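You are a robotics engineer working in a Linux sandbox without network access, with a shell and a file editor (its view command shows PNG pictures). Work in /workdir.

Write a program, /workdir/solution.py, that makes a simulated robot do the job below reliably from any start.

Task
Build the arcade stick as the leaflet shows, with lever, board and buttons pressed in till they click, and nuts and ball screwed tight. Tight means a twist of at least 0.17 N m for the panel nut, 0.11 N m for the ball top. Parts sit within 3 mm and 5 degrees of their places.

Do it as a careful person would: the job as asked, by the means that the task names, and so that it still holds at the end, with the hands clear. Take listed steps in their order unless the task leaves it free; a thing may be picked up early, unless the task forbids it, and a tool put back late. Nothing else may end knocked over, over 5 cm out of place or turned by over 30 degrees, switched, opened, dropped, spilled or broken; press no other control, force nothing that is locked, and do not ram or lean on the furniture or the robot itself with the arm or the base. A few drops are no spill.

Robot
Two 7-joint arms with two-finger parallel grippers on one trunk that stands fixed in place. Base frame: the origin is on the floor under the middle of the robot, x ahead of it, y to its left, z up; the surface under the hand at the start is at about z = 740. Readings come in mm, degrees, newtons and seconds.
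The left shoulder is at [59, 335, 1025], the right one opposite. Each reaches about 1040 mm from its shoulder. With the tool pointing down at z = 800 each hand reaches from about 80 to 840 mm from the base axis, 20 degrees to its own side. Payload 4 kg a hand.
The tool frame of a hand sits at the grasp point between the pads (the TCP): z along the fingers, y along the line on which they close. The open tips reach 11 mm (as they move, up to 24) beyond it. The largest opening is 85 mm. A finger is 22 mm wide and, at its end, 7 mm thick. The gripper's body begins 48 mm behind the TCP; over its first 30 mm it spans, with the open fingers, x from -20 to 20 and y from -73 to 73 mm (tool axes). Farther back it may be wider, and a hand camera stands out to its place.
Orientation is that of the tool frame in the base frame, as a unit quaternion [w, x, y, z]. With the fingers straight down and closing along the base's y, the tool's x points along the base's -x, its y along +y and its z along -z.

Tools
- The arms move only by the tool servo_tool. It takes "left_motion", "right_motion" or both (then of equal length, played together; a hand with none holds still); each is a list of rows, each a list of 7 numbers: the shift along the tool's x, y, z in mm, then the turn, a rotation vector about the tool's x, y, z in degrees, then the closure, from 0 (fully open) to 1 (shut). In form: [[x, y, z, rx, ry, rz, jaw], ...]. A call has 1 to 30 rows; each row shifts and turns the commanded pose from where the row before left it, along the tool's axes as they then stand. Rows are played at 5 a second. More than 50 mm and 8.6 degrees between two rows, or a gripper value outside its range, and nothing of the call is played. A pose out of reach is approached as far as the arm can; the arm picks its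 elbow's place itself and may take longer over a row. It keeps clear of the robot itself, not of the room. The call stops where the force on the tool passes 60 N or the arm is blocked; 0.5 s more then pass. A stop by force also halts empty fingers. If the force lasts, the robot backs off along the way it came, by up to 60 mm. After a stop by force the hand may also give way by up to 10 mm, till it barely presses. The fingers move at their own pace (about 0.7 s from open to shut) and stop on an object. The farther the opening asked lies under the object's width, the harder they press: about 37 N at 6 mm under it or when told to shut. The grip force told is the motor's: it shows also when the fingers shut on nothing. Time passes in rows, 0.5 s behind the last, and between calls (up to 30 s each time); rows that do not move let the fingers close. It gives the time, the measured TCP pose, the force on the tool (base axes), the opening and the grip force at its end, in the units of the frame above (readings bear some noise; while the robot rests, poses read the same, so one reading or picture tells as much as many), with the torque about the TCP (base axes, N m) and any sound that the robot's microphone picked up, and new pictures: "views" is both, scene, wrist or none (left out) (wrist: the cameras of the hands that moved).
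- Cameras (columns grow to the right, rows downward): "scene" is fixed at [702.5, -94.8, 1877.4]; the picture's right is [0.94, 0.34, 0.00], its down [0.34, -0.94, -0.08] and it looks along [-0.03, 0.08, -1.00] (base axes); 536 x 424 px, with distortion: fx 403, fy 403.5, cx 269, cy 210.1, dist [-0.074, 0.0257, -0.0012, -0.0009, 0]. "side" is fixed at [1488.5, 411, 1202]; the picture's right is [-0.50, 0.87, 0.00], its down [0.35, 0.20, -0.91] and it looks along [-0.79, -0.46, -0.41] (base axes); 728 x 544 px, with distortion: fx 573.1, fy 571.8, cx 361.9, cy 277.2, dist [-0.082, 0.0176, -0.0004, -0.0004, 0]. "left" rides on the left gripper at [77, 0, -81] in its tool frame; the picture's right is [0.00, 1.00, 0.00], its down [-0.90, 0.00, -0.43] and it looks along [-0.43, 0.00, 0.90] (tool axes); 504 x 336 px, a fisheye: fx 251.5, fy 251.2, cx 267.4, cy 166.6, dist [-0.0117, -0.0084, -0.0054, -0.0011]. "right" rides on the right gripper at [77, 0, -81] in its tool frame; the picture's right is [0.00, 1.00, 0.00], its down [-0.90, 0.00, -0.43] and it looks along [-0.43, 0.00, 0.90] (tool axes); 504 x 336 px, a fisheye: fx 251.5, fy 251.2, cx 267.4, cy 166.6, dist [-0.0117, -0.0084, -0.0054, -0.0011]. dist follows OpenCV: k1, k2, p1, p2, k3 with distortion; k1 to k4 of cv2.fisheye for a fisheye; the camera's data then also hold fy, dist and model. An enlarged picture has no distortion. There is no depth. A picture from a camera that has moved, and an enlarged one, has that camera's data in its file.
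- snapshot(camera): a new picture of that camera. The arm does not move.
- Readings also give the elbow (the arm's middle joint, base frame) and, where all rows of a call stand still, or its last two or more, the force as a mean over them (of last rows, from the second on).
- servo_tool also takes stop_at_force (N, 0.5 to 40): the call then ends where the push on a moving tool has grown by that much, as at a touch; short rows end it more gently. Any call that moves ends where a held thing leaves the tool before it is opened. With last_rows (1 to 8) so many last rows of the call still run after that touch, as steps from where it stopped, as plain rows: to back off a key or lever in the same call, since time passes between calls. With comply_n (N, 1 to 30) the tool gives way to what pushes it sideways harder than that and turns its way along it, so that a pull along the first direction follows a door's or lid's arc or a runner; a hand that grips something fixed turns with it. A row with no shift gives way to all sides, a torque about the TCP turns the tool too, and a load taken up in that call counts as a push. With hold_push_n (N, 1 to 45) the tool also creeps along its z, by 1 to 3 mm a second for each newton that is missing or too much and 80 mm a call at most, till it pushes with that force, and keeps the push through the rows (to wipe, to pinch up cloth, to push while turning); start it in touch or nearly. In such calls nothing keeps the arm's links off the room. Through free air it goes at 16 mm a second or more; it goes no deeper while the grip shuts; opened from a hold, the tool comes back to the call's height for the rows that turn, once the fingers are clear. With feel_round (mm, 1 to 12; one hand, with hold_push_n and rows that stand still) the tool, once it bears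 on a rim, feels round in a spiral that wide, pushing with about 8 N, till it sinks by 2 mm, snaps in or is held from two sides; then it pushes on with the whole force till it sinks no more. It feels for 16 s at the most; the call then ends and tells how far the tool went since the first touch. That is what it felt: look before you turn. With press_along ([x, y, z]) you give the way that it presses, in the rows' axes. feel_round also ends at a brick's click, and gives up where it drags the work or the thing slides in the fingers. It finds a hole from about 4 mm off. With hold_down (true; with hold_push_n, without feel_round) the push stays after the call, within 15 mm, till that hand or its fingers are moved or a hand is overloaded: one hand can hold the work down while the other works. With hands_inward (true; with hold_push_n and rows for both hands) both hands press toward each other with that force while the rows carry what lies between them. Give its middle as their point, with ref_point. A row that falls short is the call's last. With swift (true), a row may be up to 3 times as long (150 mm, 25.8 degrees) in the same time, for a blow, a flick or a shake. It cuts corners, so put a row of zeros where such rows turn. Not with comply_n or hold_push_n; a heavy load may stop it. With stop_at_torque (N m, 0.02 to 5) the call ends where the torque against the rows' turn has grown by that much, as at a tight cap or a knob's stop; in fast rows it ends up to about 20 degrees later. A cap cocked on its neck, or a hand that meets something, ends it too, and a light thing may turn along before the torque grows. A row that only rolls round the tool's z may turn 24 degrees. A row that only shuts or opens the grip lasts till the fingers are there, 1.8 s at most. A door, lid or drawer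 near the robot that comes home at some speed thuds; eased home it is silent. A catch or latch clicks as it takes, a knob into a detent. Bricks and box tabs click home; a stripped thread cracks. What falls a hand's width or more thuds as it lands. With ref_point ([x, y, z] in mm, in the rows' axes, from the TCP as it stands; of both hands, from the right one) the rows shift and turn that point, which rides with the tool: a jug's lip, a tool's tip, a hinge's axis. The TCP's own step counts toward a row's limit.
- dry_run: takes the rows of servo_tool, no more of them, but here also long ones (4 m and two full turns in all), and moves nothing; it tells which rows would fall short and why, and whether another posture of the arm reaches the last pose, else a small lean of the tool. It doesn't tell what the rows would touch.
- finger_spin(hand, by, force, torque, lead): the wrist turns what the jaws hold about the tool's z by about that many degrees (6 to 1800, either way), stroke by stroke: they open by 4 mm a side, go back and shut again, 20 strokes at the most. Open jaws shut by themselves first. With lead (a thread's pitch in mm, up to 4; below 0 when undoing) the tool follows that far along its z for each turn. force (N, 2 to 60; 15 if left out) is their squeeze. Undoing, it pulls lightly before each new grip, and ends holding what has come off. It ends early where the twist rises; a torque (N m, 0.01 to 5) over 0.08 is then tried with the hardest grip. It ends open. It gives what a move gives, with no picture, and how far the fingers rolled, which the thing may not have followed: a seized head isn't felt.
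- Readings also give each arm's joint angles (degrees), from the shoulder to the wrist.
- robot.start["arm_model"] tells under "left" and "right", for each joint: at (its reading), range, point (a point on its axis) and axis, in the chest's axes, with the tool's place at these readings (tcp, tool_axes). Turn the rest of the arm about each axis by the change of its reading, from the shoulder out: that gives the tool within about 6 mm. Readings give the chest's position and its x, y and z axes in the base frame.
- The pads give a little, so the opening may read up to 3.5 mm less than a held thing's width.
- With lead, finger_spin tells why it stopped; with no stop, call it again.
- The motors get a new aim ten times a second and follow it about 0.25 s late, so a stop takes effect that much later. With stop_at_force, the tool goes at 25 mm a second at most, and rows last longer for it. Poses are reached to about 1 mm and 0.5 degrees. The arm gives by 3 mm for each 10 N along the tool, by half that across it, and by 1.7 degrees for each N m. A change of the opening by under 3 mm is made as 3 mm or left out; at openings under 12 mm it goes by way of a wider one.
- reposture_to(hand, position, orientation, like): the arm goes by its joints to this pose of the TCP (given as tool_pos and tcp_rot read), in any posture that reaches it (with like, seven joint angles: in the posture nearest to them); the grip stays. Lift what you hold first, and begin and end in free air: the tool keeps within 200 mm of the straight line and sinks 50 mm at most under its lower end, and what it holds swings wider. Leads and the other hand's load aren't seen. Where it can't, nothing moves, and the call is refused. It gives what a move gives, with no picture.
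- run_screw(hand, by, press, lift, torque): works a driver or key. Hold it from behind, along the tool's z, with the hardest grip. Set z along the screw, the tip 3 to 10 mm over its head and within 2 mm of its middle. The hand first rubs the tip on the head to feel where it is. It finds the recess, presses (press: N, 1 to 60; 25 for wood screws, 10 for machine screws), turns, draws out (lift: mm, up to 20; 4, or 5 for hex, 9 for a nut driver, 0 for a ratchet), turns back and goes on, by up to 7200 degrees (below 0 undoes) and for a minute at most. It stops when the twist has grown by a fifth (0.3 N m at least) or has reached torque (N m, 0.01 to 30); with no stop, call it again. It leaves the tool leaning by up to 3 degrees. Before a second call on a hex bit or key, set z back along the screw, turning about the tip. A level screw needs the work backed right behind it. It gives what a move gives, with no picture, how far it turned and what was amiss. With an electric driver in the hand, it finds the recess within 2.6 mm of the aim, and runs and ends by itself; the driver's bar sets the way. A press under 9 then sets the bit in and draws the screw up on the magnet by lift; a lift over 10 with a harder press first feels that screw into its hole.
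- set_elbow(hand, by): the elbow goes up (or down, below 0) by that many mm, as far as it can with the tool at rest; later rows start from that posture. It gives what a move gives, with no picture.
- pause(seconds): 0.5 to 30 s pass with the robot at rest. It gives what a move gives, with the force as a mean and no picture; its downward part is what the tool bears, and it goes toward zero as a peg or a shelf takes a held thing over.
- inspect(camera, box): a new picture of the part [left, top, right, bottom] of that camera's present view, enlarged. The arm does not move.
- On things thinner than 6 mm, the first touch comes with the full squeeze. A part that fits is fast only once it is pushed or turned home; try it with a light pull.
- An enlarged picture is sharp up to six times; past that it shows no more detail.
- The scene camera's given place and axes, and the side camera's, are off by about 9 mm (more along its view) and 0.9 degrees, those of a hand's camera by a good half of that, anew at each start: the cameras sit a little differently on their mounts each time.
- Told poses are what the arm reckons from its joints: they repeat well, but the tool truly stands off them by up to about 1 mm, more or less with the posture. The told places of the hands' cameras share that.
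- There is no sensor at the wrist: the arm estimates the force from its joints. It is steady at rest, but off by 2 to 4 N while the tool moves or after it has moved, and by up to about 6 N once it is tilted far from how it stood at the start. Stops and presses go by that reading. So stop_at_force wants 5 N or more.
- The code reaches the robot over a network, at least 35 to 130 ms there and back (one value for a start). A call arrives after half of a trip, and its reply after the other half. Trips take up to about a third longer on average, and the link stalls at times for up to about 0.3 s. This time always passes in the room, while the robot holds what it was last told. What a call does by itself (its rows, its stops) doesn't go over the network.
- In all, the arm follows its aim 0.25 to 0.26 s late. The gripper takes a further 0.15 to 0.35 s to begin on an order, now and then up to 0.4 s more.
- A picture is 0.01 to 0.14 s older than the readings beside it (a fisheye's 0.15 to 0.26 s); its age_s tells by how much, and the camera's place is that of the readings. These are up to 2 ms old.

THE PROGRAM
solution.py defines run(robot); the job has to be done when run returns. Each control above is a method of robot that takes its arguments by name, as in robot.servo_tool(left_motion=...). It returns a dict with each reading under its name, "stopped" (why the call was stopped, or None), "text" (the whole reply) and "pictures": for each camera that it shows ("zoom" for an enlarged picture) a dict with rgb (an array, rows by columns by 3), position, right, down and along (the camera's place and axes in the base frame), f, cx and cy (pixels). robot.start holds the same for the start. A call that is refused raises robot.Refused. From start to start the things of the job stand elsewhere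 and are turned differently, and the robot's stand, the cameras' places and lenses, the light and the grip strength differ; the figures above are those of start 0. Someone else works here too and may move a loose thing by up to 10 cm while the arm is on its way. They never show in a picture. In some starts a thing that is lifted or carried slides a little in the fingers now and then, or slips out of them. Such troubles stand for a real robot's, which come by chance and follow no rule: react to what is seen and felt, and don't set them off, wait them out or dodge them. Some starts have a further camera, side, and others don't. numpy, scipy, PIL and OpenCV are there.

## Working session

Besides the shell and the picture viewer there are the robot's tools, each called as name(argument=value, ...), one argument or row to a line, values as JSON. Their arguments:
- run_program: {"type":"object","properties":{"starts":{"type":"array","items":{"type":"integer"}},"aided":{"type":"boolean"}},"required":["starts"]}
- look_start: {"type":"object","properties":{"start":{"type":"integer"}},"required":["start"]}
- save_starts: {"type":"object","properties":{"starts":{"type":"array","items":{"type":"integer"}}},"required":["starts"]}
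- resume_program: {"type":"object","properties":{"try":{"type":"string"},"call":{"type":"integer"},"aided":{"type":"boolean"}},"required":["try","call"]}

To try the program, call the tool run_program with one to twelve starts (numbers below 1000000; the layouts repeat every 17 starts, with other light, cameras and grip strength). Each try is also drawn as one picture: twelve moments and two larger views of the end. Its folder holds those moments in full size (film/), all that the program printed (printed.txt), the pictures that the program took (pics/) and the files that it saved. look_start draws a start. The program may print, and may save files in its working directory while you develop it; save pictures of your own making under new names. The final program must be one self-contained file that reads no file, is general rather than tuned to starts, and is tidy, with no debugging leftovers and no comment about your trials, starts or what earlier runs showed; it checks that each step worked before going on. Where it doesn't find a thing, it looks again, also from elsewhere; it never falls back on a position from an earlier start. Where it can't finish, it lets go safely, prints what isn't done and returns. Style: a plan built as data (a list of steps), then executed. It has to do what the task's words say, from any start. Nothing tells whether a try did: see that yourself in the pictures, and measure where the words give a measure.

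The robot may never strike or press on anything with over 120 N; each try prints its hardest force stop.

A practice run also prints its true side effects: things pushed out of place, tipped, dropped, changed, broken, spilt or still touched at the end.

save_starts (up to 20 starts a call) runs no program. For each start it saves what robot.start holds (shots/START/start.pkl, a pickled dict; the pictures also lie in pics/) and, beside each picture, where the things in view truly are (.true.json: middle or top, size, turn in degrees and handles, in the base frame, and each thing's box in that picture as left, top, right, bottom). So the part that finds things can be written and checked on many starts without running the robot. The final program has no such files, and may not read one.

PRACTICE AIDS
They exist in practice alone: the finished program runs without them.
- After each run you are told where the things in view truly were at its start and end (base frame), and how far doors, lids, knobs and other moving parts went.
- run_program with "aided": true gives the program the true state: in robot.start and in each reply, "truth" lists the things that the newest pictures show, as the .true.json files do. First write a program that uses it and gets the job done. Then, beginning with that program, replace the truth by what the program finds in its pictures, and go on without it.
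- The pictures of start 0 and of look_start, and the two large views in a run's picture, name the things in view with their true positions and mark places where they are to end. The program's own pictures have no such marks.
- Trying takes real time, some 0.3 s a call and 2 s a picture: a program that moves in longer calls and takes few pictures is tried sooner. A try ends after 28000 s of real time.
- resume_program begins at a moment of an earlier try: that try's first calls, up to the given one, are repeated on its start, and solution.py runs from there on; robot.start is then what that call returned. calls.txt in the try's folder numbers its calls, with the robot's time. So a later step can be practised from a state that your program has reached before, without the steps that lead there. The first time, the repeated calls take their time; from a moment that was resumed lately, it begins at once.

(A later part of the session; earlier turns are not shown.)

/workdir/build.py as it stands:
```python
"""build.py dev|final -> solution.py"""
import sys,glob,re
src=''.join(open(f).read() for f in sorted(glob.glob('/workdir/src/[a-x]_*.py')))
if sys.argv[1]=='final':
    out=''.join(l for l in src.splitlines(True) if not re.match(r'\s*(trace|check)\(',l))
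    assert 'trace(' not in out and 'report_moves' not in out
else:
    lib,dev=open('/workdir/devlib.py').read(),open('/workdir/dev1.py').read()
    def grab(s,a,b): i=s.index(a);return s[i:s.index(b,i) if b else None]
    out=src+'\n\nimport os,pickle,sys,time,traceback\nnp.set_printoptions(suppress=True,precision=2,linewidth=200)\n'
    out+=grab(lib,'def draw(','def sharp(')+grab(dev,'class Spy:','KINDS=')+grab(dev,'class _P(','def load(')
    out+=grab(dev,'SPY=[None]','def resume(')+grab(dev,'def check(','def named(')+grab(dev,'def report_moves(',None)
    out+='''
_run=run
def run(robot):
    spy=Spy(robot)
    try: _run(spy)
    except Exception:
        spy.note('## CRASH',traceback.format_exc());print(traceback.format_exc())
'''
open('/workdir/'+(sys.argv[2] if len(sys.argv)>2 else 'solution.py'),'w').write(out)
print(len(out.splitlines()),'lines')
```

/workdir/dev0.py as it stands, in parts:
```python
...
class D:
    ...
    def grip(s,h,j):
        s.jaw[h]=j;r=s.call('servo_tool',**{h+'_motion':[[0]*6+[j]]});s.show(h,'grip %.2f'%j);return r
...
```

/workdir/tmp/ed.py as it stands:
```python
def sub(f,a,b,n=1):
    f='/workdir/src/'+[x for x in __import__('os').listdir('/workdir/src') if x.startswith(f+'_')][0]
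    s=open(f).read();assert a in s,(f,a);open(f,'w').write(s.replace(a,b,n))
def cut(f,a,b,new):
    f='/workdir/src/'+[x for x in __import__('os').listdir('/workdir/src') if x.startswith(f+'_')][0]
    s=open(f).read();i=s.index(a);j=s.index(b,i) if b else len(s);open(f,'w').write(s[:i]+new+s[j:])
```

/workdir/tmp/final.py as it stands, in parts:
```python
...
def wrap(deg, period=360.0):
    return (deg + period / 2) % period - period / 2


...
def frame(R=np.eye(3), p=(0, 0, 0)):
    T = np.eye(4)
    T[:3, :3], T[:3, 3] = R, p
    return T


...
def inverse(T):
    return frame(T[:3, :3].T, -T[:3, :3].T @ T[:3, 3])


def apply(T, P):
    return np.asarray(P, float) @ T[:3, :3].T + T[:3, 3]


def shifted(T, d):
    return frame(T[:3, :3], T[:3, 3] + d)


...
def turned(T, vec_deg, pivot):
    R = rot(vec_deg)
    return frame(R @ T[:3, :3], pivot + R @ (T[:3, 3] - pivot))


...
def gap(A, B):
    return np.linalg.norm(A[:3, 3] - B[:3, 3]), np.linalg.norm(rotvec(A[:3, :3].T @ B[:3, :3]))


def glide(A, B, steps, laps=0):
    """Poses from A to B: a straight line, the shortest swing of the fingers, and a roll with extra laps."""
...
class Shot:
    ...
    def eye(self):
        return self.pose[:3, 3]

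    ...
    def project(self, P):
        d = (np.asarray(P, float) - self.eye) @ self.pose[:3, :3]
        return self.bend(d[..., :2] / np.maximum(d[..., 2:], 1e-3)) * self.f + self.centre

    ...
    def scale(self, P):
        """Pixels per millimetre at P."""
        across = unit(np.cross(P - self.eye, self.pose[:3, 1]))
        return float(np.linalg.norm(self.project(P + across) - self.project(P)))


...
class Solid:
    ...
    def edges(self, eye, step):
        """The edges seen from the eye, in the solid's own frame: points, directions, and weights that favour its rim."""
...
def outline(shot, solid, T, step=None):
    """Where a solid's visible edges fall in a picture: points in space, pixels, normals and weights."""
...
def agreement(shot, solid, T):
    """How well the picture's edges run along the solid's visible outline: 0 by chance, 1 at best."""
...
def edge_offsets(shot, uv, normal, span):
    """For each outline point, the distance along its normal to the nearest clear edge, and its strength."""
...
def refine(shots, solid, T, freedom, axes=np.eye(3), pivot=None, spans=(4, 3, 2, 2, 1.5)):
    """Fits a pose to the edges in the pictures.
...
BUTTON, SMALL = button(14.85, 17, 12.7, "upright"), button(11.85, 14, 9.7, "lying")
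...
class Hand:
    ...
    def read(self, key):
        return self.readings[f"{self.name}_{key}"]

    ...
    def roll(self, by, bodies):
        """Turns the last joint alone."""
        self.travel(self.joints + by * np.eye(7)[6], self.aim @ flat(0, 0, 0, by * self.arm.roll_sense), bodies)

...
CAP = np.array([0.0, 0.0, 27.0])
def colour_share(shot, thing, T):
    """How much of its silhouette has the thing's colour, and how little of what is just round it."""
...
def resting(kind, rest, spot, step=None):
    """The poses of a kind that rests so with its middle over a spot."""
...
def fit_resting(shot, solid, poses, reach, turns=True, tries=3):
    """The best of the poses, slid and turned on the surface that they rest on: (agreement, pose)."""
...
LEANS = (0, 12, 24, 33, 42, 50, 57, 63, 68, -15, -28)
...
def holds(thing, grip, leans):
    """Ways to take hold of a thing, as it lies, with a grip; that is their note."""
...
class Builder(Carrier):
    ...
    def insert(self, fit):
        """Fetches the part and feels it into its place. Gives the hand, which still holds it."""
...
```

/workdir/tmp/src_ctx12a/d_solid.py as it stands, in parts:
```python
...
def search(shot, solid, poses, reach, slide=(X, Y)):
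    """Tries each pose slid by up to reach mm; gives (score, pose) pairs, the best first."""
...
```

```bash
cd /workdir && grep -h '## TROUBLE' runs/04[5-9]*/log.txt runs/05[0-4]*/log.txt runs/06*/log.txt | cut -c12-90 | sed 's/\(red\|green\|blue\|yellow\) button/button/g' | sort | uniq -c | sort -rn | head -40; python3 build.py final tmp/final.py && python3 - <<'E'
import ast,re,collections
src=open('/workdir/tmp/final.py').read();t=ast.parse(src)
words=collections.Counter(re.findall(r'[A-Za-z_]\w*',re.sub(r'""".*?"""','',src,flags=re.S)))
for n in ast.walk(t):
    if isinstance(n,(ast.FunctionDef,ast.ClassDef)) and words[n.name]<2: print('unused def',n.name)
    if isinstance(n,ast.FunctionDef):
        st={x.id for x in ast.walk(n) if isinstance(x,ast.Name) and isinstance(x.ctx,ast.Store)}|{a.arg for a in n.args.args}
        ld={x.id for x in ast.walk(n) if isinstance(x,ast.Name) and isinstance(x.ctx,ast.Load)}
        u=st-ld-{'_','self'}
        if u: print(n.name,'unused',u)
for n in t.body:
    if isinstance(n,ast.Assign):
        for x in ast.walk(n):
            if isinstance(x,ast.Name) and isinstance(x.ctx,ast.Store) and words[x.id]<2: print('unused const',x.id)
st={x.attr for x in ast.walk(t) if isinstance(x,ast.Attribute) and isinstance(x.ctx,ast.Store)};ld={x.attr for x in ast.walk(t) if isinstance(x,ast.Attribute) and isinstance(x.ctx,ast.Load)}
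print('attrs',st-ld)
# defaults never overridden
defs={n.name:n for n in ast.walk(t) if isinstance(n,ast.FunctionDef)}
for name,n in defs.items():
    a=[x.arg for x in n.args.args if x.arg!='self'];k=len(n.args.defaults)
    calls=[c for c in ast.walk(t) if isinstance(c,ast.Call) and (getattr(c.func,'id',None)==name or getattr(c.func,'attr',None)==name)]
    for i in range(len(a)-k,len(a)):
        if calls and not any(len(c.args)>i or any(w.arg in(a[i],None) for w in c.keywords) for c in calls): print('default only',name,a[i])
L=src.splitlines();print('long',[(i+1,len(l)) for i,l in enumerate(L) if len(l)>130])
E
grep -n 'refine(\|silhouette(' tmp/final.py | cut -c1-170
```

```text
     16 fit the small button no arm can get at the small button 
     16 fit the ball the lever has come out of its clips 
      8 fit the panel the panel does not lie true on the case 
      7 fit the board the button is nowhere to be seen 
      7 fit the ball the ball does not go onto the shaft 
      6 fit the small button no arm can get at the small button
      6 fit the dust cover the dust cover does not go into its place 
      5 fit the panel the case is not where it was
      4 fit the lever the lever is not where it was 
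      3 fit the nut the nut has slipped out of the fingers 
      3 fit the button the fingers missed the button 
      2 the lever has come out of its clips []
      2 fit the lever the fingers missed the lever 
      2 fit the board the board has slipped out of the fingers 
      1 the lever has come out of its clips ['pop']
      1 the lever has come out of its clips ['pop', 'snap']
      1 set the case out the small button is not where it was 
      1 set the case out the nut has slipped out of the fingers 
      1 set the case out the case did not slide 
      1 fit the small button the small button is not where it was 
      1 fit the small button the small button has slipped out of the fingers 
      1 fit the small button the small button has slipped out of the fingers
      1 fit the panel the panel does not sit in its place
      1 fit the nut the nut has slipped out of the fingers
      1 fit the lever the lever has slipped out of the fingers 
      1 fit the lever the lever has slipped out of the fingers
      1 fit the button the fingers missed the button
      1 fit the button the button is not where it was 
      1 fit the button the button has slipped out of the fingers 
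      1 fit the board the board is not where it was 
      1 fit the ball the lever has come out of its clips
      1 fit the ball the ball has come off the shaft 
      1 find the parts the right camera's views of a button don't agree 
2200 lines
unused def run
attrs set()
default only wrap period
default only glide laps
default only outline step
default only free_places count
long [(745, 138), (825, 132), (1080, 140), (1197, 132), (1198, 142), (1417, 133), (1459, 135), (1521, 134), (1609, 132), (1779, 135)]
433:def silhouette(shot, solid, T, grow=0.0):
512:def refine(shots, solid, T, freedom, axes=np.eye(3), pivot=None, spans=(4, 3, 2, 2, 1.5)):
548:    fits = [refine([shot], solid, T, freedom, **options) for T in starts]
1068:        T = refine([shot], solid, T, [4, 4, 0, 0, 0, 4 * turns])
1146:            view.hide(silhouette(view, thing.solid, T, 3.0))
1198:                T = max((refine([shot], BUTTON.solid, T, [4, 4, 4, 0, 0, 0]) for T in starts), key=lambda T: agreement(shot, BUTTON.solid, T))
1294:            view.hide(1 - silhouette(view, CASE.solid, self.case.pose))
1297:                    view.hide(silhouette(view, thing.solid, self.case.pose @ thing.seat))
1311:                shot.hide(silhouette(shot, gripper(85), way.hand.pose))
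1315:                        view.hide(silhouette(view, thing.solid, thing.pose, 3.0))
```

```bash
cd /workdir && python3 - <<'E'
import glob,re
for f in sorted(glob.glob('runs/0[3-6]*/log.txt')):
    L=open(f).read().splitlines();n=0;t0=None
    for i,l in enumerate(L):
        if l.startswith('## took'):
            n+=1;k=i
        if 'TROUBLE' in l and 'slipped' in l:
            j=next((j for j in range(k,i) if 'STOP' in L[j]),i-1)
            t=lambda s:float(re.search(r' t([\d.]+)',s)[1])
            p=lambda s:re.search(r'-> \w (\[.*?\])',s)[1]
            print(f[5:17],'lift#',n,L[k][8:22],'dt',round(t(L[j])-t(L[k-1]),1),L[j].split()[2],p(L[k-1]),p(L[j]))
E
```

```text
041_start35/ lift# 4 lever 51.80 52 dt 2.3 servo_tool [970.3,-229.9,776.0] [971.0,-229.8,847.2]
041_start45/ lift# 4 lever 52.10 52 dt 3.5 reposture_to [684.5,29.7,783.3] [693.5,110.1,872.4]
045_start45/ lift# 3 lever 52.10 52 dt 1.6 servo_tool [410.8,382.4,778.6] [410.0,381.7,841.2]
045_start45/ lift# 9 nut 24.40 25.6 dt 2.1 servo_tool [547.9,89.8,767.9] [547.2,89.9,838.0]
045_start45/ lift# 22 small button 2 dt 6.0 reposture_to [530.9,-37.8,770.5] [489.9,50.3,804.3]
050_start103 lift# 2 nut 24.80 25.6 dt 1.7 servo_tool [477.1,157.7,767.3] [477.2,158.1,835.0]
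050_start103 lift# 6 lever 52.10 52 dt 1.7 servo_tool [370.2,-149.4,783.0] [369.8,-149.3,854.2]
053_start106 lift# 5 board 34.00 41 dt 9.1 reposture_to [952.1,13.5,764.9] [600.6,-4.2,921.2]
054_start109 lift# 10 red button 33. dt 1.4 servo_tool [506.9,-15.1,786.8] [506.9,-15.1,836.9]
054_start109 lift# 19 small button 2 dt 1.7 servo_tool [377.3,77.0,770.1] [377.3,77.8,840.0]
054_start110 lift# 5 board 34.40 41 dt 1.7 servo_tool [768.4,-39.6,768.7] [767.5,-39.2,834.2]
054_start110 lift# 9 nut 24.80 25.6 dt 1.4 servo_tool [296.0,156.0,767.1] [296.6,155.7,815.0]
054_start114 lift# 10 nut 23.90 25.6 dt 1.5 servo_tool [461.9,-220.4,767.4] [462.1,-221.1,830.0]
054_start114 lift# 11 nut 24.80 25.6 dt 1.6 servo_tool [464.1,-220.4,767.4] [463.4,-220.9,832.7]
```

```bash
cd /workdir && python3 - <<'E'
import sys;sys.path.insert(0,'tmp')
from ed import sub
sub('a','''import collections
''','''"""Builds the arcade stick with two arms.

The parts are found by matching simple solids to the edges in the cameras' pictures. The plan, at the end of this
file, lists the leaflet's steps; each is checked by sound, twist or sight, and is tried again after trouble.
"""
import collections
''')
sub('a','''def wrap(deg, period=360.0):
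    return (deg + period / 2) % period - period / 2''','''def wrap(deg):
    return (deg + 180.0) % 360.0 - 180.0''')
sub('a','def glide(A, B, steps, laps=0):','def glide(A, B, steps):')
sub('a','and a roll with extra laps.','and a roll.')
sub('a','[2] + 360 * laps','[2]')
sub('d','def outline(shot, solid, T, step=None):','def outline(shot, solid, T):')
sub('d','''    if step is None:
        step = max(3.0 / shot.scale(apply(T, solid.middle)), solid.radius / 100)
        step = 2.0 ** round(math.log2(step))
    P, D, weight = solid.edges(apply(inverse(T), shot.eye), step)''','''    step = max(3.0 / shot.scale(apply(T, solid.middle)), solid.radius / 100)
    P, D, weight = solid.edges(apply(inverse(T), shot.eye), 2.0 ** round(math.log2(step)))''')
sub('d','2 * abs(grow) *','2 * grow *')
sub('d','int(grow > 0), min','1, min')
sub('d','''def refine(shots, solid, T, freedom, axes=np.eye(3), pivot=None, spans=(4, 3, 2, 2, 1.5)):
    """Fits a pose to the edges in the pictures.''','''def refine(shot, solid, T, freedom, axes=np.eye(3), pivot=None):
    """Fits a pose to the edges in a picture.''')
sub('d','''    for span in spans:
        rows, offsets, weights = [], [], []
        for shot in shots:
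            P, uv, normal, _ = outline(shot, solid, T)
            if not len(P):
                continue
            offset, weight = edge_offsets(shot, uv, normal, span)
            shifts = [axes[:, k] for k in range(3)] + [np.radians(np.cross(axes[:, k], P - centre)) for k in range(3)]
            rows.append(np.column_stack([((shot.project(P + 0.1 * d) - uv) * normal).sum(1) * 10 for d in shifts]))
            offsets.append(offset)
            weights.append(weight)
        if not rows:
            return T
        J, offset, weight = np.vstack(rows) * freedom, np.concatenate(offsets), np.concatenate(weights)
''','''    for span in (4, 3, 2, 2, 1.5):
        P, uv, normal, _ = outline(shot, solid, T)
        if not len(P):
            return T
        offset, weight = edge_offsets(shot, uv, normal, span)
        shifts = [axes[:, k] for k in range(3)] + [np.radians(np.cross(axes[:, k], P - centre)) for k in range(3)]
        J = np.column_stack([((shot.project(P + 0.1 * d) - uv) * normal).sum(1) * 10 for d in shifts]) * freedom
''')
sub('d','refine([shot], solid, T, freedom','refine(shot, solid, T, freedom')
sub('g','refine([shot], solid, T, [4, 4, 0','refine(shot, solid, T, [4, 4, 0')
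sub('g','''                starts = [fit_resting(shot, BUTTON.solid, [frame(p=P - CAP + ray * off)], reach, False, 1)[1] for off in (0, -7, 7)]
                T = max((refine([shot], BUTTON.solid, T, [4, 4, 4, 0, 0, 0]) for T in starts), key=lambda T: agreement(shot, BUTTON.solid, T))
                if agreement(shot, BUTTON.solid, T) * colour_share(shot, thing, T) > 0.4:''','''                solid = thing.solid
                starts = [fit_resting(shot, solid, [frame(p=P - CAP + ray * off)], reach, False, 1)[1] for off in (0, -7, 7)]
                T = max((refine(shot, solid, T, [4, 4, 4, 0, 0, 0]) for T in starts), key=lambda T: agreement(shot, solid, T))
                if agreement(shot, solid, T) * colour_share(shot, thing, T) > 0.4:''')
sub('f','''        links = np.concatenate([points[:, None, a] + s * (points[:, None, b] - points[:, None, a]) for a, b in ((1, 3), (3, 5))], 1)''',
'''        shoulder, elbow, wrist = (points[:, None, joint] for joint in (1, 3, 5))
        links = np.concatenate([shoulder + s * (elbow - shoulder), elbow + s * (wrist - elbow)], 1)''')
sub('j','stays = gap(goal, now) < (1, 1) and gap(goal, now)[1] < 1','stays = max(gap(goal, now)) < 1')
sub('k','''for what, count in undone.items()))
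''','''for what, count in undone.items()))
    else:
        print("All steps are done.")
''')
E
python3 build.py final tmp/final.py && awk 'length>130{print NR": "$0}' tmp/final.py
```

```text
2200 lines
741:     side = [((-11, h, t - 38), (11, h + 7.5, t)), ((-8, h, t - 38), (8, h + 13, t - 8)), ((-19.5, h - 2, t - 62), (19.5, h + 30, t - 38))]
1077:         fits = [fit_resting(shot, rival.solid, poses, 12, len(poses) > 1) for rest in rival.rests for poses in [resting(rival, rest, spot)]]
1415:             starts = [fit_resting(shot, solid, [shifted(turned(thing.pose, Z * a, pivot), Z * up) for a in turns], reach, True, 4)[1]
1457:         poses = [turned(T, axes[:, 1] * a, grip) for a in ([0] if solid.sphere else np.array([0, -1, 1, -2, 2]) * (3 if large else 8))]
1519:             ways.append(Way(way.poses, way.cost + abs(lean) / 12 + 4 * (grip.point not in [g.point for g in thing.kind.grips]), grip))
1607:         handy = np.min([np.where((300 < far[hand]) & (far[hand] < 700), np.abs(far[hand] - 520) / 80, np.inf) for hand in hands], 0)
1777:                 cost += (np.where(far < 690, np.maximum(far - 630, 0) / 30 + np.maximum(380 - far, 0) / 20, np.inf) + 2 * relay).min(0)
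```

```bash
cd /workdir && python3 - <<'E'
import sys;sys.path.insert(0,'tmp')
from ed import sub
sub('f','''(8, h + 13, t - 8)), ((-19.5''','''(8, h + 13, t - 8)),
            ((-19.5''')
sub('g','''        fits = [fit_resting(shot, rival.solid, poses, 12, len(poses) > 1) for rest in rival.rests for poses in [resting(rival, rest, spot)]]
        if max(other for other, _ in fits) > score + 0.1:''','''        lies = [resting(rival, rest, spot) for rest in rival.rests]
        if max(fit_resting(shot, rival.solid, poses, 12, len(poses) > 1)[0] for poses in lies) > score + 0.1:''')
sub('h','''            starts = [fit_resting(shot, solid, [shifted(turned(thing.pose, Z * a, pivot), Z * up) for a in turns], reach, True, 4)[1]
                      for up in (0, -4, 4)]''','''            poses = [turned(thing.pose, Z * a, pivot) for a in turns]
            starts = [fit_resting(shot, solid, [shifted(T, Z * up) for T in poses], reach, True, 4)[1] for up in (0, -4, 4)]''')
sub('h','''        poses = [turned(T, axes[:, 1] * a, grip) for a in ([0] if solid.sphere else np.array([0, -1, 1, -2, 2]) * (3 if large else 8))]
''','''        tilts = [0] if solid.sphere else np.array([0, -1, 1, -2, 2]) * (3 if large else 8)
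        poses = [turned(T, axes[:, 1] * a, grip) for a in tilts]
''')
sub('i','''    ways = []
    for way in holds(thing, grip, LEANS):''','''    ways, rough = [], grip.point not in [g.point for g in thing.kind.grips]
    for way in holds(thing, grip, LEANS):''')
sub('i','''4 * (grip.point not in [g.point for g in thing.kind.grips]), grip))''','''4 * rough, grip))''')
sub('i','''        handy = np.min([np.where((300 < far[hand]) & (far[hand] < 700), np.abs(far[hand] - 520) / 80, np.inf) for hand in hands], 0)''',
'''        handy = np.min([np.where(np.abs(far[hand] - 500) < 200, np.abs(far[hand] - 520) / 80, np.inf) for hand in hands], 0)''')
sub('i','hands, reserved, count=18):','hands, reserved):')
sub('i','for _ in range(count):','for _ in range(18):')
sub('j','''                cost += (np.where(far < 690, np.maximum(far - 630, 0) / 30 + np.maximum(380 - far, 0) / 20, np.inf) + 2 * relay).min(0)''',
'''                strain = np.maximum(far - 630, 0) / 30 + np.maximum(380 - far, 0) / 20
                cost += (np.where(far < 690, strain, np.inf) + 2 * relay).min(0)''')
E
grep -n 'refine(\|wrap(.*,' dry.py dev1.py devlib.py | head; python3 build.py final tmp/final.py && awk 'length>130{print NR": "$0}' tmp/final.py; grep -n '#' tmp/final.py | grep -v -- '-----' ; (OMP_NUM_THREADS=1 OPENBLAS_NUM_THREADS=1 timeout 550 python3 dry.py "range(0,17,2)" 2>&1 | cut -c1-200 | tail -20)
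```

```text
dev1.py:66:            if t.kind.period or t.rest=='lying': o+=f'/{wrap(gap(u.pose,t.pose)[1],t.kind.period if t.rest=="upright" else 360):.0f}'
devlib.py:32:                T=refine([s for s,_ in views],S,views[0][1],free)[0];views=[(s,T) for s,_ in views]
devlib.py:33:            else: views=[(s,refine([s],S,T,free)[0]) for s,T in views]
2203 lines
187:# Brightness and two colour differences; these weigh more, so that shadows count for less than things.
776:    # readings
807:    # what it can do
883:    # moving
1229:    # getting about
1249:    # the scene camera
1353:    # the cameras' true places
1404:    # the hands' cameras
1680:    # things that are slid, not lifted
1755:# entry: the height over its seat at which a part meets its place. home: the height down to which the fingers take it.
1764:    # setting the case out
1841:    # fitting a part
2134:    # carrying on after trouble
2170:# The leaflet's steps: how, which part goes where in the case, and the figures that the action needs.
2 ok cpu11 calls480 slide:case lever lever board nut yellow small small
0 ok cpu14 calls503 nut small yellow small slide:case lever lever slide:leaflet board small slide:leaflet
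4 ok cpu13 calls524 dust yellow slide:case slide:leaflet lever lever board red green small small slide:leaflet
6 ok cpu12 calls464 small slide:case lever lever board small
8 ok cpu14 calls479 slide:case lever lever board small small small small
10 ok cpu13 calls456 sleeve small slide:case lever slide:leaflet board small slide:leaflet
12 ok cpu13 calls480 small slide:case slide:leaflet lever lever board nut small slide:leaflet
14 ok cpu14 calls497 green blue slide:case slide:leaflet lever lever board small small slide:leaflet
16 ok cpu21 calls519 small green slide:case slide:leaflet lever lever small small small small slide:leaflet
```

```bash
cd /workdir && sed -i 's/wrap(gap(u.pose,t.pose)\[1\],t.kind.period if t.rest=="upright" else 360)/wrap(gap(u.pose,t.pose)[1])/' dev1.py && python3 - <<'E'
import pickle,glob,numpy as np
def load(f):
    g={'__name__':'m'};exec(compile(open(f).read(),f,'exec'),g);return g
A,B=load('tmp/solution_062.py'),load('tmp/final.py')
s=pickle.load(open(sorted(glob.glob('shots/*/start.pkl'))[3],'rb'))
out=[]
for g in (A,B):
    sh=g['Shot'](s['pictures']['scene']);v=g['top_view'](sh,[],(170,-700),(1250,620),740.0)
    f=g['identify'](v,g['kit'](),lambda P:True);out.append([(t.name,T) for t,T in f.items()])
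print(len(out[0]),len(out[1]),max(np.abs(a[1]-b[1]).max() for a,b in zip(*out)))
E
python3 build.py final && cp solution.py tmp/solution_final_a.py && grep -c 'open(\|pickle\|trace' solution.py; tail -45 solution.py
```

```text
20 20 0.0
2203 lines
0


# ---------------------------------------------------------------- the plan

Step = collections.namedtuple("Step", "what action arguments")


def fit_at(part, place, height, entry, home):
    return Fit(part, flat(*place, height, 0), entry, home)


# The leaflet's steps: how, which part goes where in the case, and the figures that the action needs.
FITTINGS = [
    (Builder.click, fit_at("lever", LEVER_AT, FLOOR, 8, 3.5), 32.5, 30),
    (Builder.click, fit_at("board", BOARD_AT, 13.5, 6, 2), 13, 18),
    (Builder.close_case, fit_at("panel", (0, 0), RIM, 46, 0)),
    *[(Builder.screw, fit_at("nut", stud, DECK, 12, 6), 0.17) for stud in STUDS],
    *[(Builder.click, fit_at(colour + " button", hole, DECK - SHANK, 26, 13), 34, 0)
      for colour, holes in BUTTON_HOLES.items() for hole in holes],
    *[(Builder.click, fit_at("small button", hole, DECK - SHANK, 26, 13), 34, 0) for hole in SMALL_HOLES],
    (Builder.slip_on, fit_at("sleeve", LEVER_AT, 43.5, 53, 0)),
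    (Builder.slip_on, fit_at("dust cover", LEVER_AT, DECK, 42, 0)),
    (Builder.crown, fit_at("ball", LEVER_AT, 100.9, 10.5, 6.6), 0.11),
]
PLAN = [
    Step("find the parts", Builder.get_bearings, []),
    Step("set the case out", Builder.set_out, [[fit for _, fit, *_ in FITTINGS]]),
    *[Step(f"fit the {fit.part}", action, [fit, *figures]) for action, fit, *figures in FITTINGS],
    Step("put the leaflet back", Builder.restore_easel, []),
]


def run(robot):
    builder, left = Builder(robot), list(PLAN)
    try:
        while left:
            builder.attempt(left[0])
            left.pop(0)
    except Defeat as defeat:
        undone = collections.Counter(step.what for step in left)
        print(f"Stopped at '{left[0].what}': {defeat}.")
        print("Not done:", ", ".join(what + f" ({count} of them)" * (count > 1) for what, count in undone.items()))
    else:
        print("All steps are done.")
    builder.withdraw()
```

run_program(
  starts=[121,122,123,124,125,126],
)

```text
start 121: the program ran to its end; ended at 2258 s after 1007 calls; force stops 0; side effects: none; picture: runs/063_start121/film.png
truly, at the start (base frame, mm): arcade stick case middle [706.0, 298.0, 773.0], turned 80.0 degrees; top panel middle [989.0, 201.0, 754.0], turned 177.0 degrees; shaft sleeve middle [369.0, 361.0, 760.0], turned -26.0 degrees; dust cover middle [737.0, 97.0, 746.0], turned -87.0 degrees; lever unit middle [919.0, -91.0, 766.0], turned 108.0 degrees; encoder board middle [967.0, 6.0, 746.0], turned 20.0 degrees; arcade button middle [379.0, 78.0, 757.0], turned 134.0 degrees; arcade button middle [410.0, 220.0, 757.0], turned 27.0 degrees; arcade button middle [336.0, 143.0, 757.0], turned 44.0 degrees; arcade button middle [504.0, 29.0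, 757.0], turned 40.0 degrees; arcade button middle [282.0, -67.0, 757.0], turned -148.0 degrees; arcade button middle [308.0, 364.0, 757.0], turned 145.0 degrees; arcade button middle [609.0, 111.0, 757.0], turned -49.0 degrees; arcade button middle [562.0, 225.0, 757.0], turned -93.0 degrees; small button middle [270.0, 92.0, 753.0], turned 66.0 degrees; small button middle [469.0, 289.0, 753.0], turned 168.0 degrees
truly, at the end (base frame, mm): arcade stick case middle [634.0, 357.0, 773.0], turned 113.0 degrees; top panel middle [635.0, 357.0, 792.0], turned 113.0 degrees; shaft sleeve middle [689.0, 291.0, 805.0], turned -92.0 degrees; dust cover middle [689.0, 291.0, 800.0], turned -62.0 degrees; lever unit middle [689.0, 291.0, 792.0], turned 113.0 degrees; encoder board middle [623.0, 276.0, 760.0], turned -67.0 degrees; arcade button middle [658.0, 345.0, 785.0], turned -175.0 degrees; arcade button middle [695.0, 361.0, 785.0], turned 106.0 degrees; arcade button middle [631.0, 376.0, 785.0], turned 6.0 degrees; arcade button middle [668.0, 391.0, 785.0], turned 158.0 degrees; arcade button middle [616.0, 412.0, 785.0], turned -68.0 degrees; arcade button middle [652.0, 427.0, 785.0], turned -165.0 degrees; arcade button middle [607.0, 450.0, 785.0], turned -54.0 degrees; arcade button middle [644.0, 466.0, 785.0], turned -40.0 degrees; small button middle [560.0, 388.0, 785.0], turned -96.0 degrees; small button middle [576.0, 352.0, 785.0], turned -109.0 degrees
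All steps are done.

start 122: the program ran to its end; ended at 2251 s after 1004 calls; force stops 0; side effects: none; picture: runs/063_start122/film.png
truly, at the start (base frame, mm): arcade stick case middle [628.0, -26.0, 773.0], turned 101.0 degrees; top panel middle [964.0, 34.0, 754.0], turned 160.0 degrees; shaft sleeve middle [326.0, -187.0, 760.0], turned -37.0 degrees; dust cover middle [434.0, -155.0, 746.0], turned 144.0 degrees; lever unit middle [901.0, -247.0, 766.0], turned -49.0 degrees; encoder board middle [1009.0, -222.0, 746.0], turned 85.0 degrees; arcade button middle [480.0, -11.0, 757.0], turned -158.0 degrees; arcade button middle [477.0, 100.0, 757.0], turned -65.0 degrees; arcade button middle [428.0, 236.0, 757.0], turned -10.0 degrees; arcade button middle [402.0, 161.0, 757.0], turned 96.0 degrees; arcade button middle [339.0, 204.0, 757.0], turned 138.0 degrees; arcade button middle [466.0, -90.0, 757.0], turned -65.0 degrees; arcade button middle [318.0, -44.0, 757.0], turned 33.0 degrees; arcade button middle [375.0, 76.0, 757.0], turned -25.0 degrees; small button middle [820.0, -134.0, 753.0], turned -127.0 degrees; small button middle [313.0, -295.0, 753.0], turned 171.0 degrees
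truly, at the end (base frame, mm): arcade stick case middle [611.0, 163.0, 773.0], turned 85.0 degrees; top panel middle [611.0, 163.0, 792.0], turned 85.0 degrees; shaft sleeve middle [628.0, 79.0, 805.0], turned 20.0 degrees; dust cover middle [628.0, 79.0, 800.0], turned -160.0 degrees; lever unit middle [628.0, 79.0, 792.0], turned -95.0 degrees; encoder board middle [563.0, 96.0, 760.0], turned 85.0 degrees; arcade button middle [626.0, 142.0, 785.0], turned -156.0 degrees; arcade button middle [666.0, 138.0, 785.0], turned -12.0 degrees; arcade button middle [657.0, 178.0, 785.0], turned 15.0 degrees; arcade button middle [617.0, 182.0, 785.0], turned 59.0 degrees; arcade button middle [660.0, 217.0, 785.0], turned -169.0 degrees; arcade button middle [620.0, 220.0, 785.0], turned -69.0 degrees; arcade button middle [630.0, 259.0, 785.0], turned 57.0 degrees; arcade button middle [670.0, 255.0, 785.0], turned 1.0 degrees; small button middle [557.0, 187.0, 785.0], turned -71.0 degrees; small button middle [560.0, 225.0, 785.0], turned -88.0 degrees
fit the panel: the panel has slipped out of the fingers
fit the red button: the fingers missed the red button
fit the small button: the small button has slipped out of the fingers
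All steps are done.

start 123: the program ran to its end; ended at 2510 s after 1087 calls; force stops 0; side effects: none; picture: runs/063_start123/film.png
truly, at the start (base frame, mm): arcade stick case middle [708.0, 150.0, 773.0], turned -87.0 degrees; top panel middle [982.0, 182.0, 754.0], turned -173.0 degrees; shaft sleeve middle [356.0, -8.0, 760.0], turned 52.0 degrees; dust cover middle [646.0, 327.0, 746.0], turned -157.0 degrees; lever unit middle [946.0, -170.0, 766.0], turned -63.0 degrees; encoder board middle [963.0, 9.0, 746.0], turned 147.0 degrees; arcade button middle [727.0, -49.0, 757.0], turned 121.0 degrees; arcade button middle [527.0, 160.0, 757.0], turned -56.0 degrees; arcade button middle [258.0, 168.0, 757.0], turned 72.0 degrees; arcade button middle [418.0, 199.0, 757.0], turned -74.0 degrees; arcade button middle [419.0, 370.0, 757.0], turned -138.0 degrees; arcade button middle [331.0, 282.0, 757.0], turned -69.0 degrees; arcade button middle [338.0, 45.0, 757.0], turned -125.0 degrees; arcade button middle [453.0, 259.0, 757.0], turned -151.0 degrees; small button middle [398.0, 57.0, 753.0], turned 11.0 degrees; small button middle [393.0, 137.0, 753.0], turned 105.0 degrees
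truly, at the end (base frame, mm): arcade stick case middle [648.0, 309.0, 773.0], turned -93.0 degrees; top panel middle [648.0, 309.0, 792.0], turned -93.0 degrees; shaft sleeve middle [629.0, 393.0, 805.0], turned 80.0 degrees; dust cover middle [629.0, 393.0, 800.0], turned -41.0 degrees; lever unit middle [629.0, 393.0, 792.0], turned 87.0 degrees; encoder board middle [694.0, 377.0, 760.0], turned 87.0 degrees; arcade button middle [632.0, 330.0, 785.0], turned 151.0 degrees; arcade button middle [592.0, 332.0, 785.0], turned -28.0 degrees; arcade button middle [643.0, 290.0, 785.0], turned 67.0 degrees; arcade button middle [603.0, 292.0, 785.0], turned -98.0 degrees; arcade button middle [600.0, 254.0, 785.0], turned -175.0 degrees; arcade button middle [640.0, 251.0, 785.0], turned -131.0 degrees; arcade button middle [631.0, 213.0, 785.0], turned -132.0 degrees; arcade button middle [591.0, 215.0, 785.0], turned -150.0 degrees; small button middle [700.0, 248.0, 785.0], turned -118.0 degrees; small button middle [702.0, 287.0, 785.0], turned -155.0 degrees
fit the yellow button: the fingers missed the yellow button
All steps are done.

start 124: the program ran to its end; ended at 2247 s after 969 calls; force stops 0; side effects: none; picture: runs/063_start124/film.png
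truly, at the start (base frame, mm): arcade stick case middle [670.0, -5.0, 773.0], turned 180.0 degrees; top panel middle [977.0, 36.0, 754.0], turned -179.0 degrees; shaft sleeve middle [280.0, -192.0, 760.0], turned -78.0 degrees; dust cover middle [365.0, -109.0, 746.0], turned 126.0 degrees; lever unit middle [975.0, -155.0, 766.0], turned -25.0 degrees; encoder board middle [849.0, -128.0, 746.0], turned -126.0 degrees; arcade button middle [393.0, -200.0, 757.0], turned -39.0 degrees; arcade button middle [444.0, 62.0, 757.0], turned -163.0 degrees; arcade button middle [355.0, 177.0, 757.0], turned 85.0 degrees; arcade button middle [648.0, 159.0, 757.0], turned 100.0 degrees; arcade button middle [360.0, 62.0, 757.0], turned -140.0 degrees; arcade button middle [449.0, -100.0, 757.0], turned 117.0 degrees; arcade button middle [645.0, -153.0, 757.0], turned -12.0 degrees; arcade button middle [336.0, -34.0, 757.0], turned -112.0 degrees; small button middle [502.0, 158.0, 753.0], turned -171.0 degrees; small button middle [481.0, -39.0, 753.0], turned 48.0 degrees
truly, at the end (base frame, mm): arcade stick case middle [570.0, 187.0, 773.0], turned -141.0 degrees; top panel middle [570.0, 187.0, 792.0], turned -141.0 degrees; shaft sleeve middle [619.0, 257.0, 805.0], turned -28.0 degrees; dust cover middle [619.0, 257.0, 800.0], turned 136.0 degrees; lever unit middle [619.0, 258.0, 792.0], turned -141.0 degrees; encoder board middle [651.0, 199.0, 760.0], turned -141.0 degrees; arcade button middle [574.0, 213.0, 785.0], turned 63.0 degrees; arcade button middle [549.0, 244.0, 785.0], turned -153.0 degrees; arcade button middle [527.0, 210.0, 785.0], turned 157.0 degrees; arcade button middle [552.0, 179.0, 785.0], turned 48.0 degrees; arcade button middle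 [497.0, 185.0, 785.0], turned -136.0 degrees; arcade button middle [522.0, 154.0, 785.0], turned 155.0 degrees; arcade button middle [487.0, 135.0, 785.0], turned 29.0 degrees; arcade button middle [462.0, 166.0, 785.0], turned -135.0 degrees; small button middle [590.0, 132.0, 785.0], turned -23.0 degrees; small button middle [560.0, 107.0, 785.0], turned -165.0 degrees
All steps are done.

start 125: the program ran to its end; ended at 2397 s after 1036 calls; force stops 0; side effects: none; picture: runs/063_start125/film.png
truly, at the start (base frame, mm): arcade stick case middle [634.0, -5.0, 773.0], turned -3.0 degrees; top panel middle [962.0, 34.0, 754.0], turned -172.0 degrees; shaft sleeve middle [441.0, -7.0, 760.0], turned -4.0 degrees; dust cover middle [344.0, 22.0, 746.0], turned -8.0 degrees; lever unit middle [850.0, -121.0, 766.0], turned 168.0 degrees; encoder board middle [1010.0, -129.0, 746.0], turned -170.0 degrees; arcade button middle [424.0, 301.0, 757.0], turned -150.0 degrees; arcade button middle [333.0, 215.0, 757.0], turned 8.0 degrees; arcade button middle [249.0, 60.0, 757.0], turned 139.0 degrees; arcade button middle [269.0, -32.0, 757.0], turned -45.0 degrees; arcade button middle [418.0, -79.0, 757.0], turned -79.0 degrees; arcade button middle [423.0, 116.0, 757.0], turned 76.0 degrees; arcade button middle [685.0, 200.0, 757.0], turned 148.0 degrees; arcade button middle [516.0, 167.0, 757.0], turned -61.0 degrees; small button middle [453.0, 52.0, 753.0], turned 154.0 degrees; small button middle [484.0, 230.0, 753.0], turned 79.0 degrees
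truly, at the end (base frame, mm): arcade stick case middle [554.0, 56.0, 773.0], turned 57.0 degrees; top panel middle [554.0, 57.0, 792.0], turned 57.0 degrees; shaft sleeve middle [529.0, -25.0, 805.0], turned 25.0 degrees; dust cover middle [529.0, -25.0, 800.0], turned -12.0 degrees; lever unit middle [529.0, -25.0, 792.0], turned -33.0 degrees; encoder board middle [481.0, 21.0, 760.0], turned -123.0 degrees; arcade button middle [557.0, 31.0, 785.0], turned 146.0 degrees; arcade button middle [591.0, 9.0, 785.0], turned -23.0 degrees; arcade button middle [568.0, 71.0, 785.0], turned -164.0 degrees; arcade button middle [601.0, 49.0, 785.0], turned -79.0 degrees; arcade button middle [589.0, 103.0, 785.0], turned -19.0 degrees; arcade button middle [622.0, 81.0, 785.0], turned 11.0 degrees; arcade button middle [650.0, 110.0, 785.0], turned 119.0 degrees; arcade button middle [616.0, 132.0, 785.0], turned -37.0 degrees; small button middle [539.0, 136.0, 785.0], turned -168.0 degrees; small button middle [517.0, 104.0, 785.0], turned -78.0 degrees
All steps are done.

start 126: the program ran to its end; ended at 2301 s after 1029 calls; force stops 0; side effects: none; picture: runs/063_start126/film.png
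truly, at the start (base frame, mm): arcade stick case middle [686.0, 71.0, 773.0], turned 0.0 degrees; top panel middle [974.0, 102.0, 754.0], turned 177.0 degrees; shaft sleeve middle [708.0, -50.0, 760.0], turned -48.0 degrees; dust cover middle [295.0, -122.0, 746.0], turned 97.0 degrees; lever unit middle [995.0, -142.0, 766.0], turned -3.0 degrees; encoder board middle [824.0, -82.0, 746.0], turned -150.0 degrees; arcade button middle [409.0, 183.0, 757.0], turned -93.0 degrees; arcade button middle [507.0, -15.0, 757.0], turned 98.0 degrees; arcade button middle [331.0, 223.0, 757.0], turned -18.0 degrees; arcade button middle [614.0, -98.0, 757.0], turned -104.0 degrees; arcade button middle [306.0, 17.0, 757.0], turned 72.0 degrees; arcade button middle [391.0, -153.0, 757.0], turned -94.0 degrees; arcade button middle [410.0, -57.0, 757.0], turned 94.0 degrees; arcade button middle [474.0, 139.0, 757.0], turned 0.0 degrees; small button middle [372.0, 59.0, 753.0], turned -108.0 degrees; small button middle [506.0, -70.0, 753.0], turned 92.0 degrees
truly, at the end (base frame, mm): arcade stick case middle [622.0, 182.0, 773.0], turned 69.0 degrees; top panel middle [623.0, 182.0, 792.0], turned 69.0 degrees; shaft sleeve middle [616.0, 97.0, 805.0], turned 26.0 degrees; dust cover middle [617.0, 97.0, 800.0], turned 106.0 degrees; lever unit middle [616.0, 97.0, 792.0], turned -21.0 degrees; encoder board middle [558.0, 131.0, 760.0], turned -111.0 degrees; arcade button middle [669.0, 143.0, 785.0], turned -118.0 degrees; arcade button middle [631.0, 157.0, 785.0], turned 135.0 degrees; arcade button middle [633.0, 198.0, 785.0], turned 52.0 degrees; arcade button middle [671.0, 184.0, 785.0], turned -32.0 degrees; arcade button middle [685.0, 221.0, 785.0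], turned 84.0 degrees; arcade button middle [647.0, 235.0, 785.0], turned -57.0 degrees; arcade button middle [668.0, 269.0, 785.0], turned 71.0 degrees; arcade button middle [705.0, 254.0, 785.0], turned 69.0 degrees; small button middle [577.0, 220.0, 785.0], turned -83.0 degrees; small button middle [591.0, 256.0, 785.0], turned 90.0 degrees
All steps are done.
```

```bash
cd /workdir && cmp solution.py tmp/solution_final_a.py && echo same; ls runs/063_start121/film runs/063_start121/pics | tail -32 | tr '\n' ' '; ls runs/063_start121/film
cat > tmp/meas.py <<'E'
import numpy as np,sys
H=[(-20,-57),(-20,-17),(19,-44),(19,-4),(58,-44),(58,-4),(97,-51),(97,-11)]
W=[[(0,0)]]+[[(-82,-24)]]*3+[[(-70,42)]]+[H]*8+[[(19,56),(58,56)]]*2
for l in sys.stdin:
    v=[float(x) for x in l.split()];a=np.radians(v[3]);R=np.array([[np.cos(a),-np.sin(a)],[np.sin(a),np.cos(a)]])
    P=(np.reshape(v[4:],(-1,2))-v[1:3])@R
    print(int(v[0]),len(P),'worst mm',round(max(np.linalg.norm(np.array(w)-p,axis=1).min() for w,p in zip(W,P)),1))
E
python3 tmp/meas.py <<'E'
121 634 357 113 635 357 689 291 689 291 689 291 623 276 658 345 695 361 631 376 668 391 616 412 652 427 607 450 644 466 560 388 576 352
122 611 163 85 611 163 628 79 628 79 628 79 563 96 626 142 666 138 657 178 617 182 660 217 620 220 630 259 670 255 557 187 560 225
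123 648 309 -93 648 309 629 393 629 393 629 393 694 377 632 330 592 332 643 290 603 292 600 254 640 251 631 213 591 215 700 248 702 287
124 570 187 -141 570 187 619 257 619 257 619 258 651 199 574 213 549 244 527 210 552 179 497 185 522 154 487 135 462 166 590 132 560 107
125 554 56 57 554 57 529 -25 529 -25 529 -25 481 21 557 31 591 9 568 71 601 49 589 103 622 81 650 110 616 132 539 136 517 104
126 622 182 69 623 182 616 97 617 97 616 97 558 131 669 143 631 157 633 198 671 184 685 221 647 235 668 269 705 254 577 220 591 256
E
```

```text
same
902_zoom.json 902_zoom.png 904_zoom.json 904_zoom.png 911_zoom.json 911_zoom.png 917_zoom.json 917_zoom.png 921_zoom.json 921_zoom.png 927_zoom.json 927_zoom.png 932_zoom.json 932_zoom.png 938_zoom.json 938_zoom.png 953_zoom.json 953_zoom.png 958_zoom.json 958_zoom.png 964_zoom.json 964_zoom.png 969_zoom.json 969_zoom.png 974_zoom.json 974_zoom.png 981_zoom.json 981_zoom.png 989_zoom.json 989_zoom.png 996_zoom.json 996_zoom.png 00_0s.png
01_59s.png
02_132s.png
03_184s.png
04_278s.png
05_435s.png
06_700s.png
07_1196s.png
08_1398s.png
09_1632s.png
10_2019s.png
11_2258s.png
121 15 worst mm 1.1
122 15 worst mm 0.9
123 15 worst mm 1.2
124 15 worst mm 1.1
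125 15 worst mm 1.6
126 15 worst mm 2.0
```

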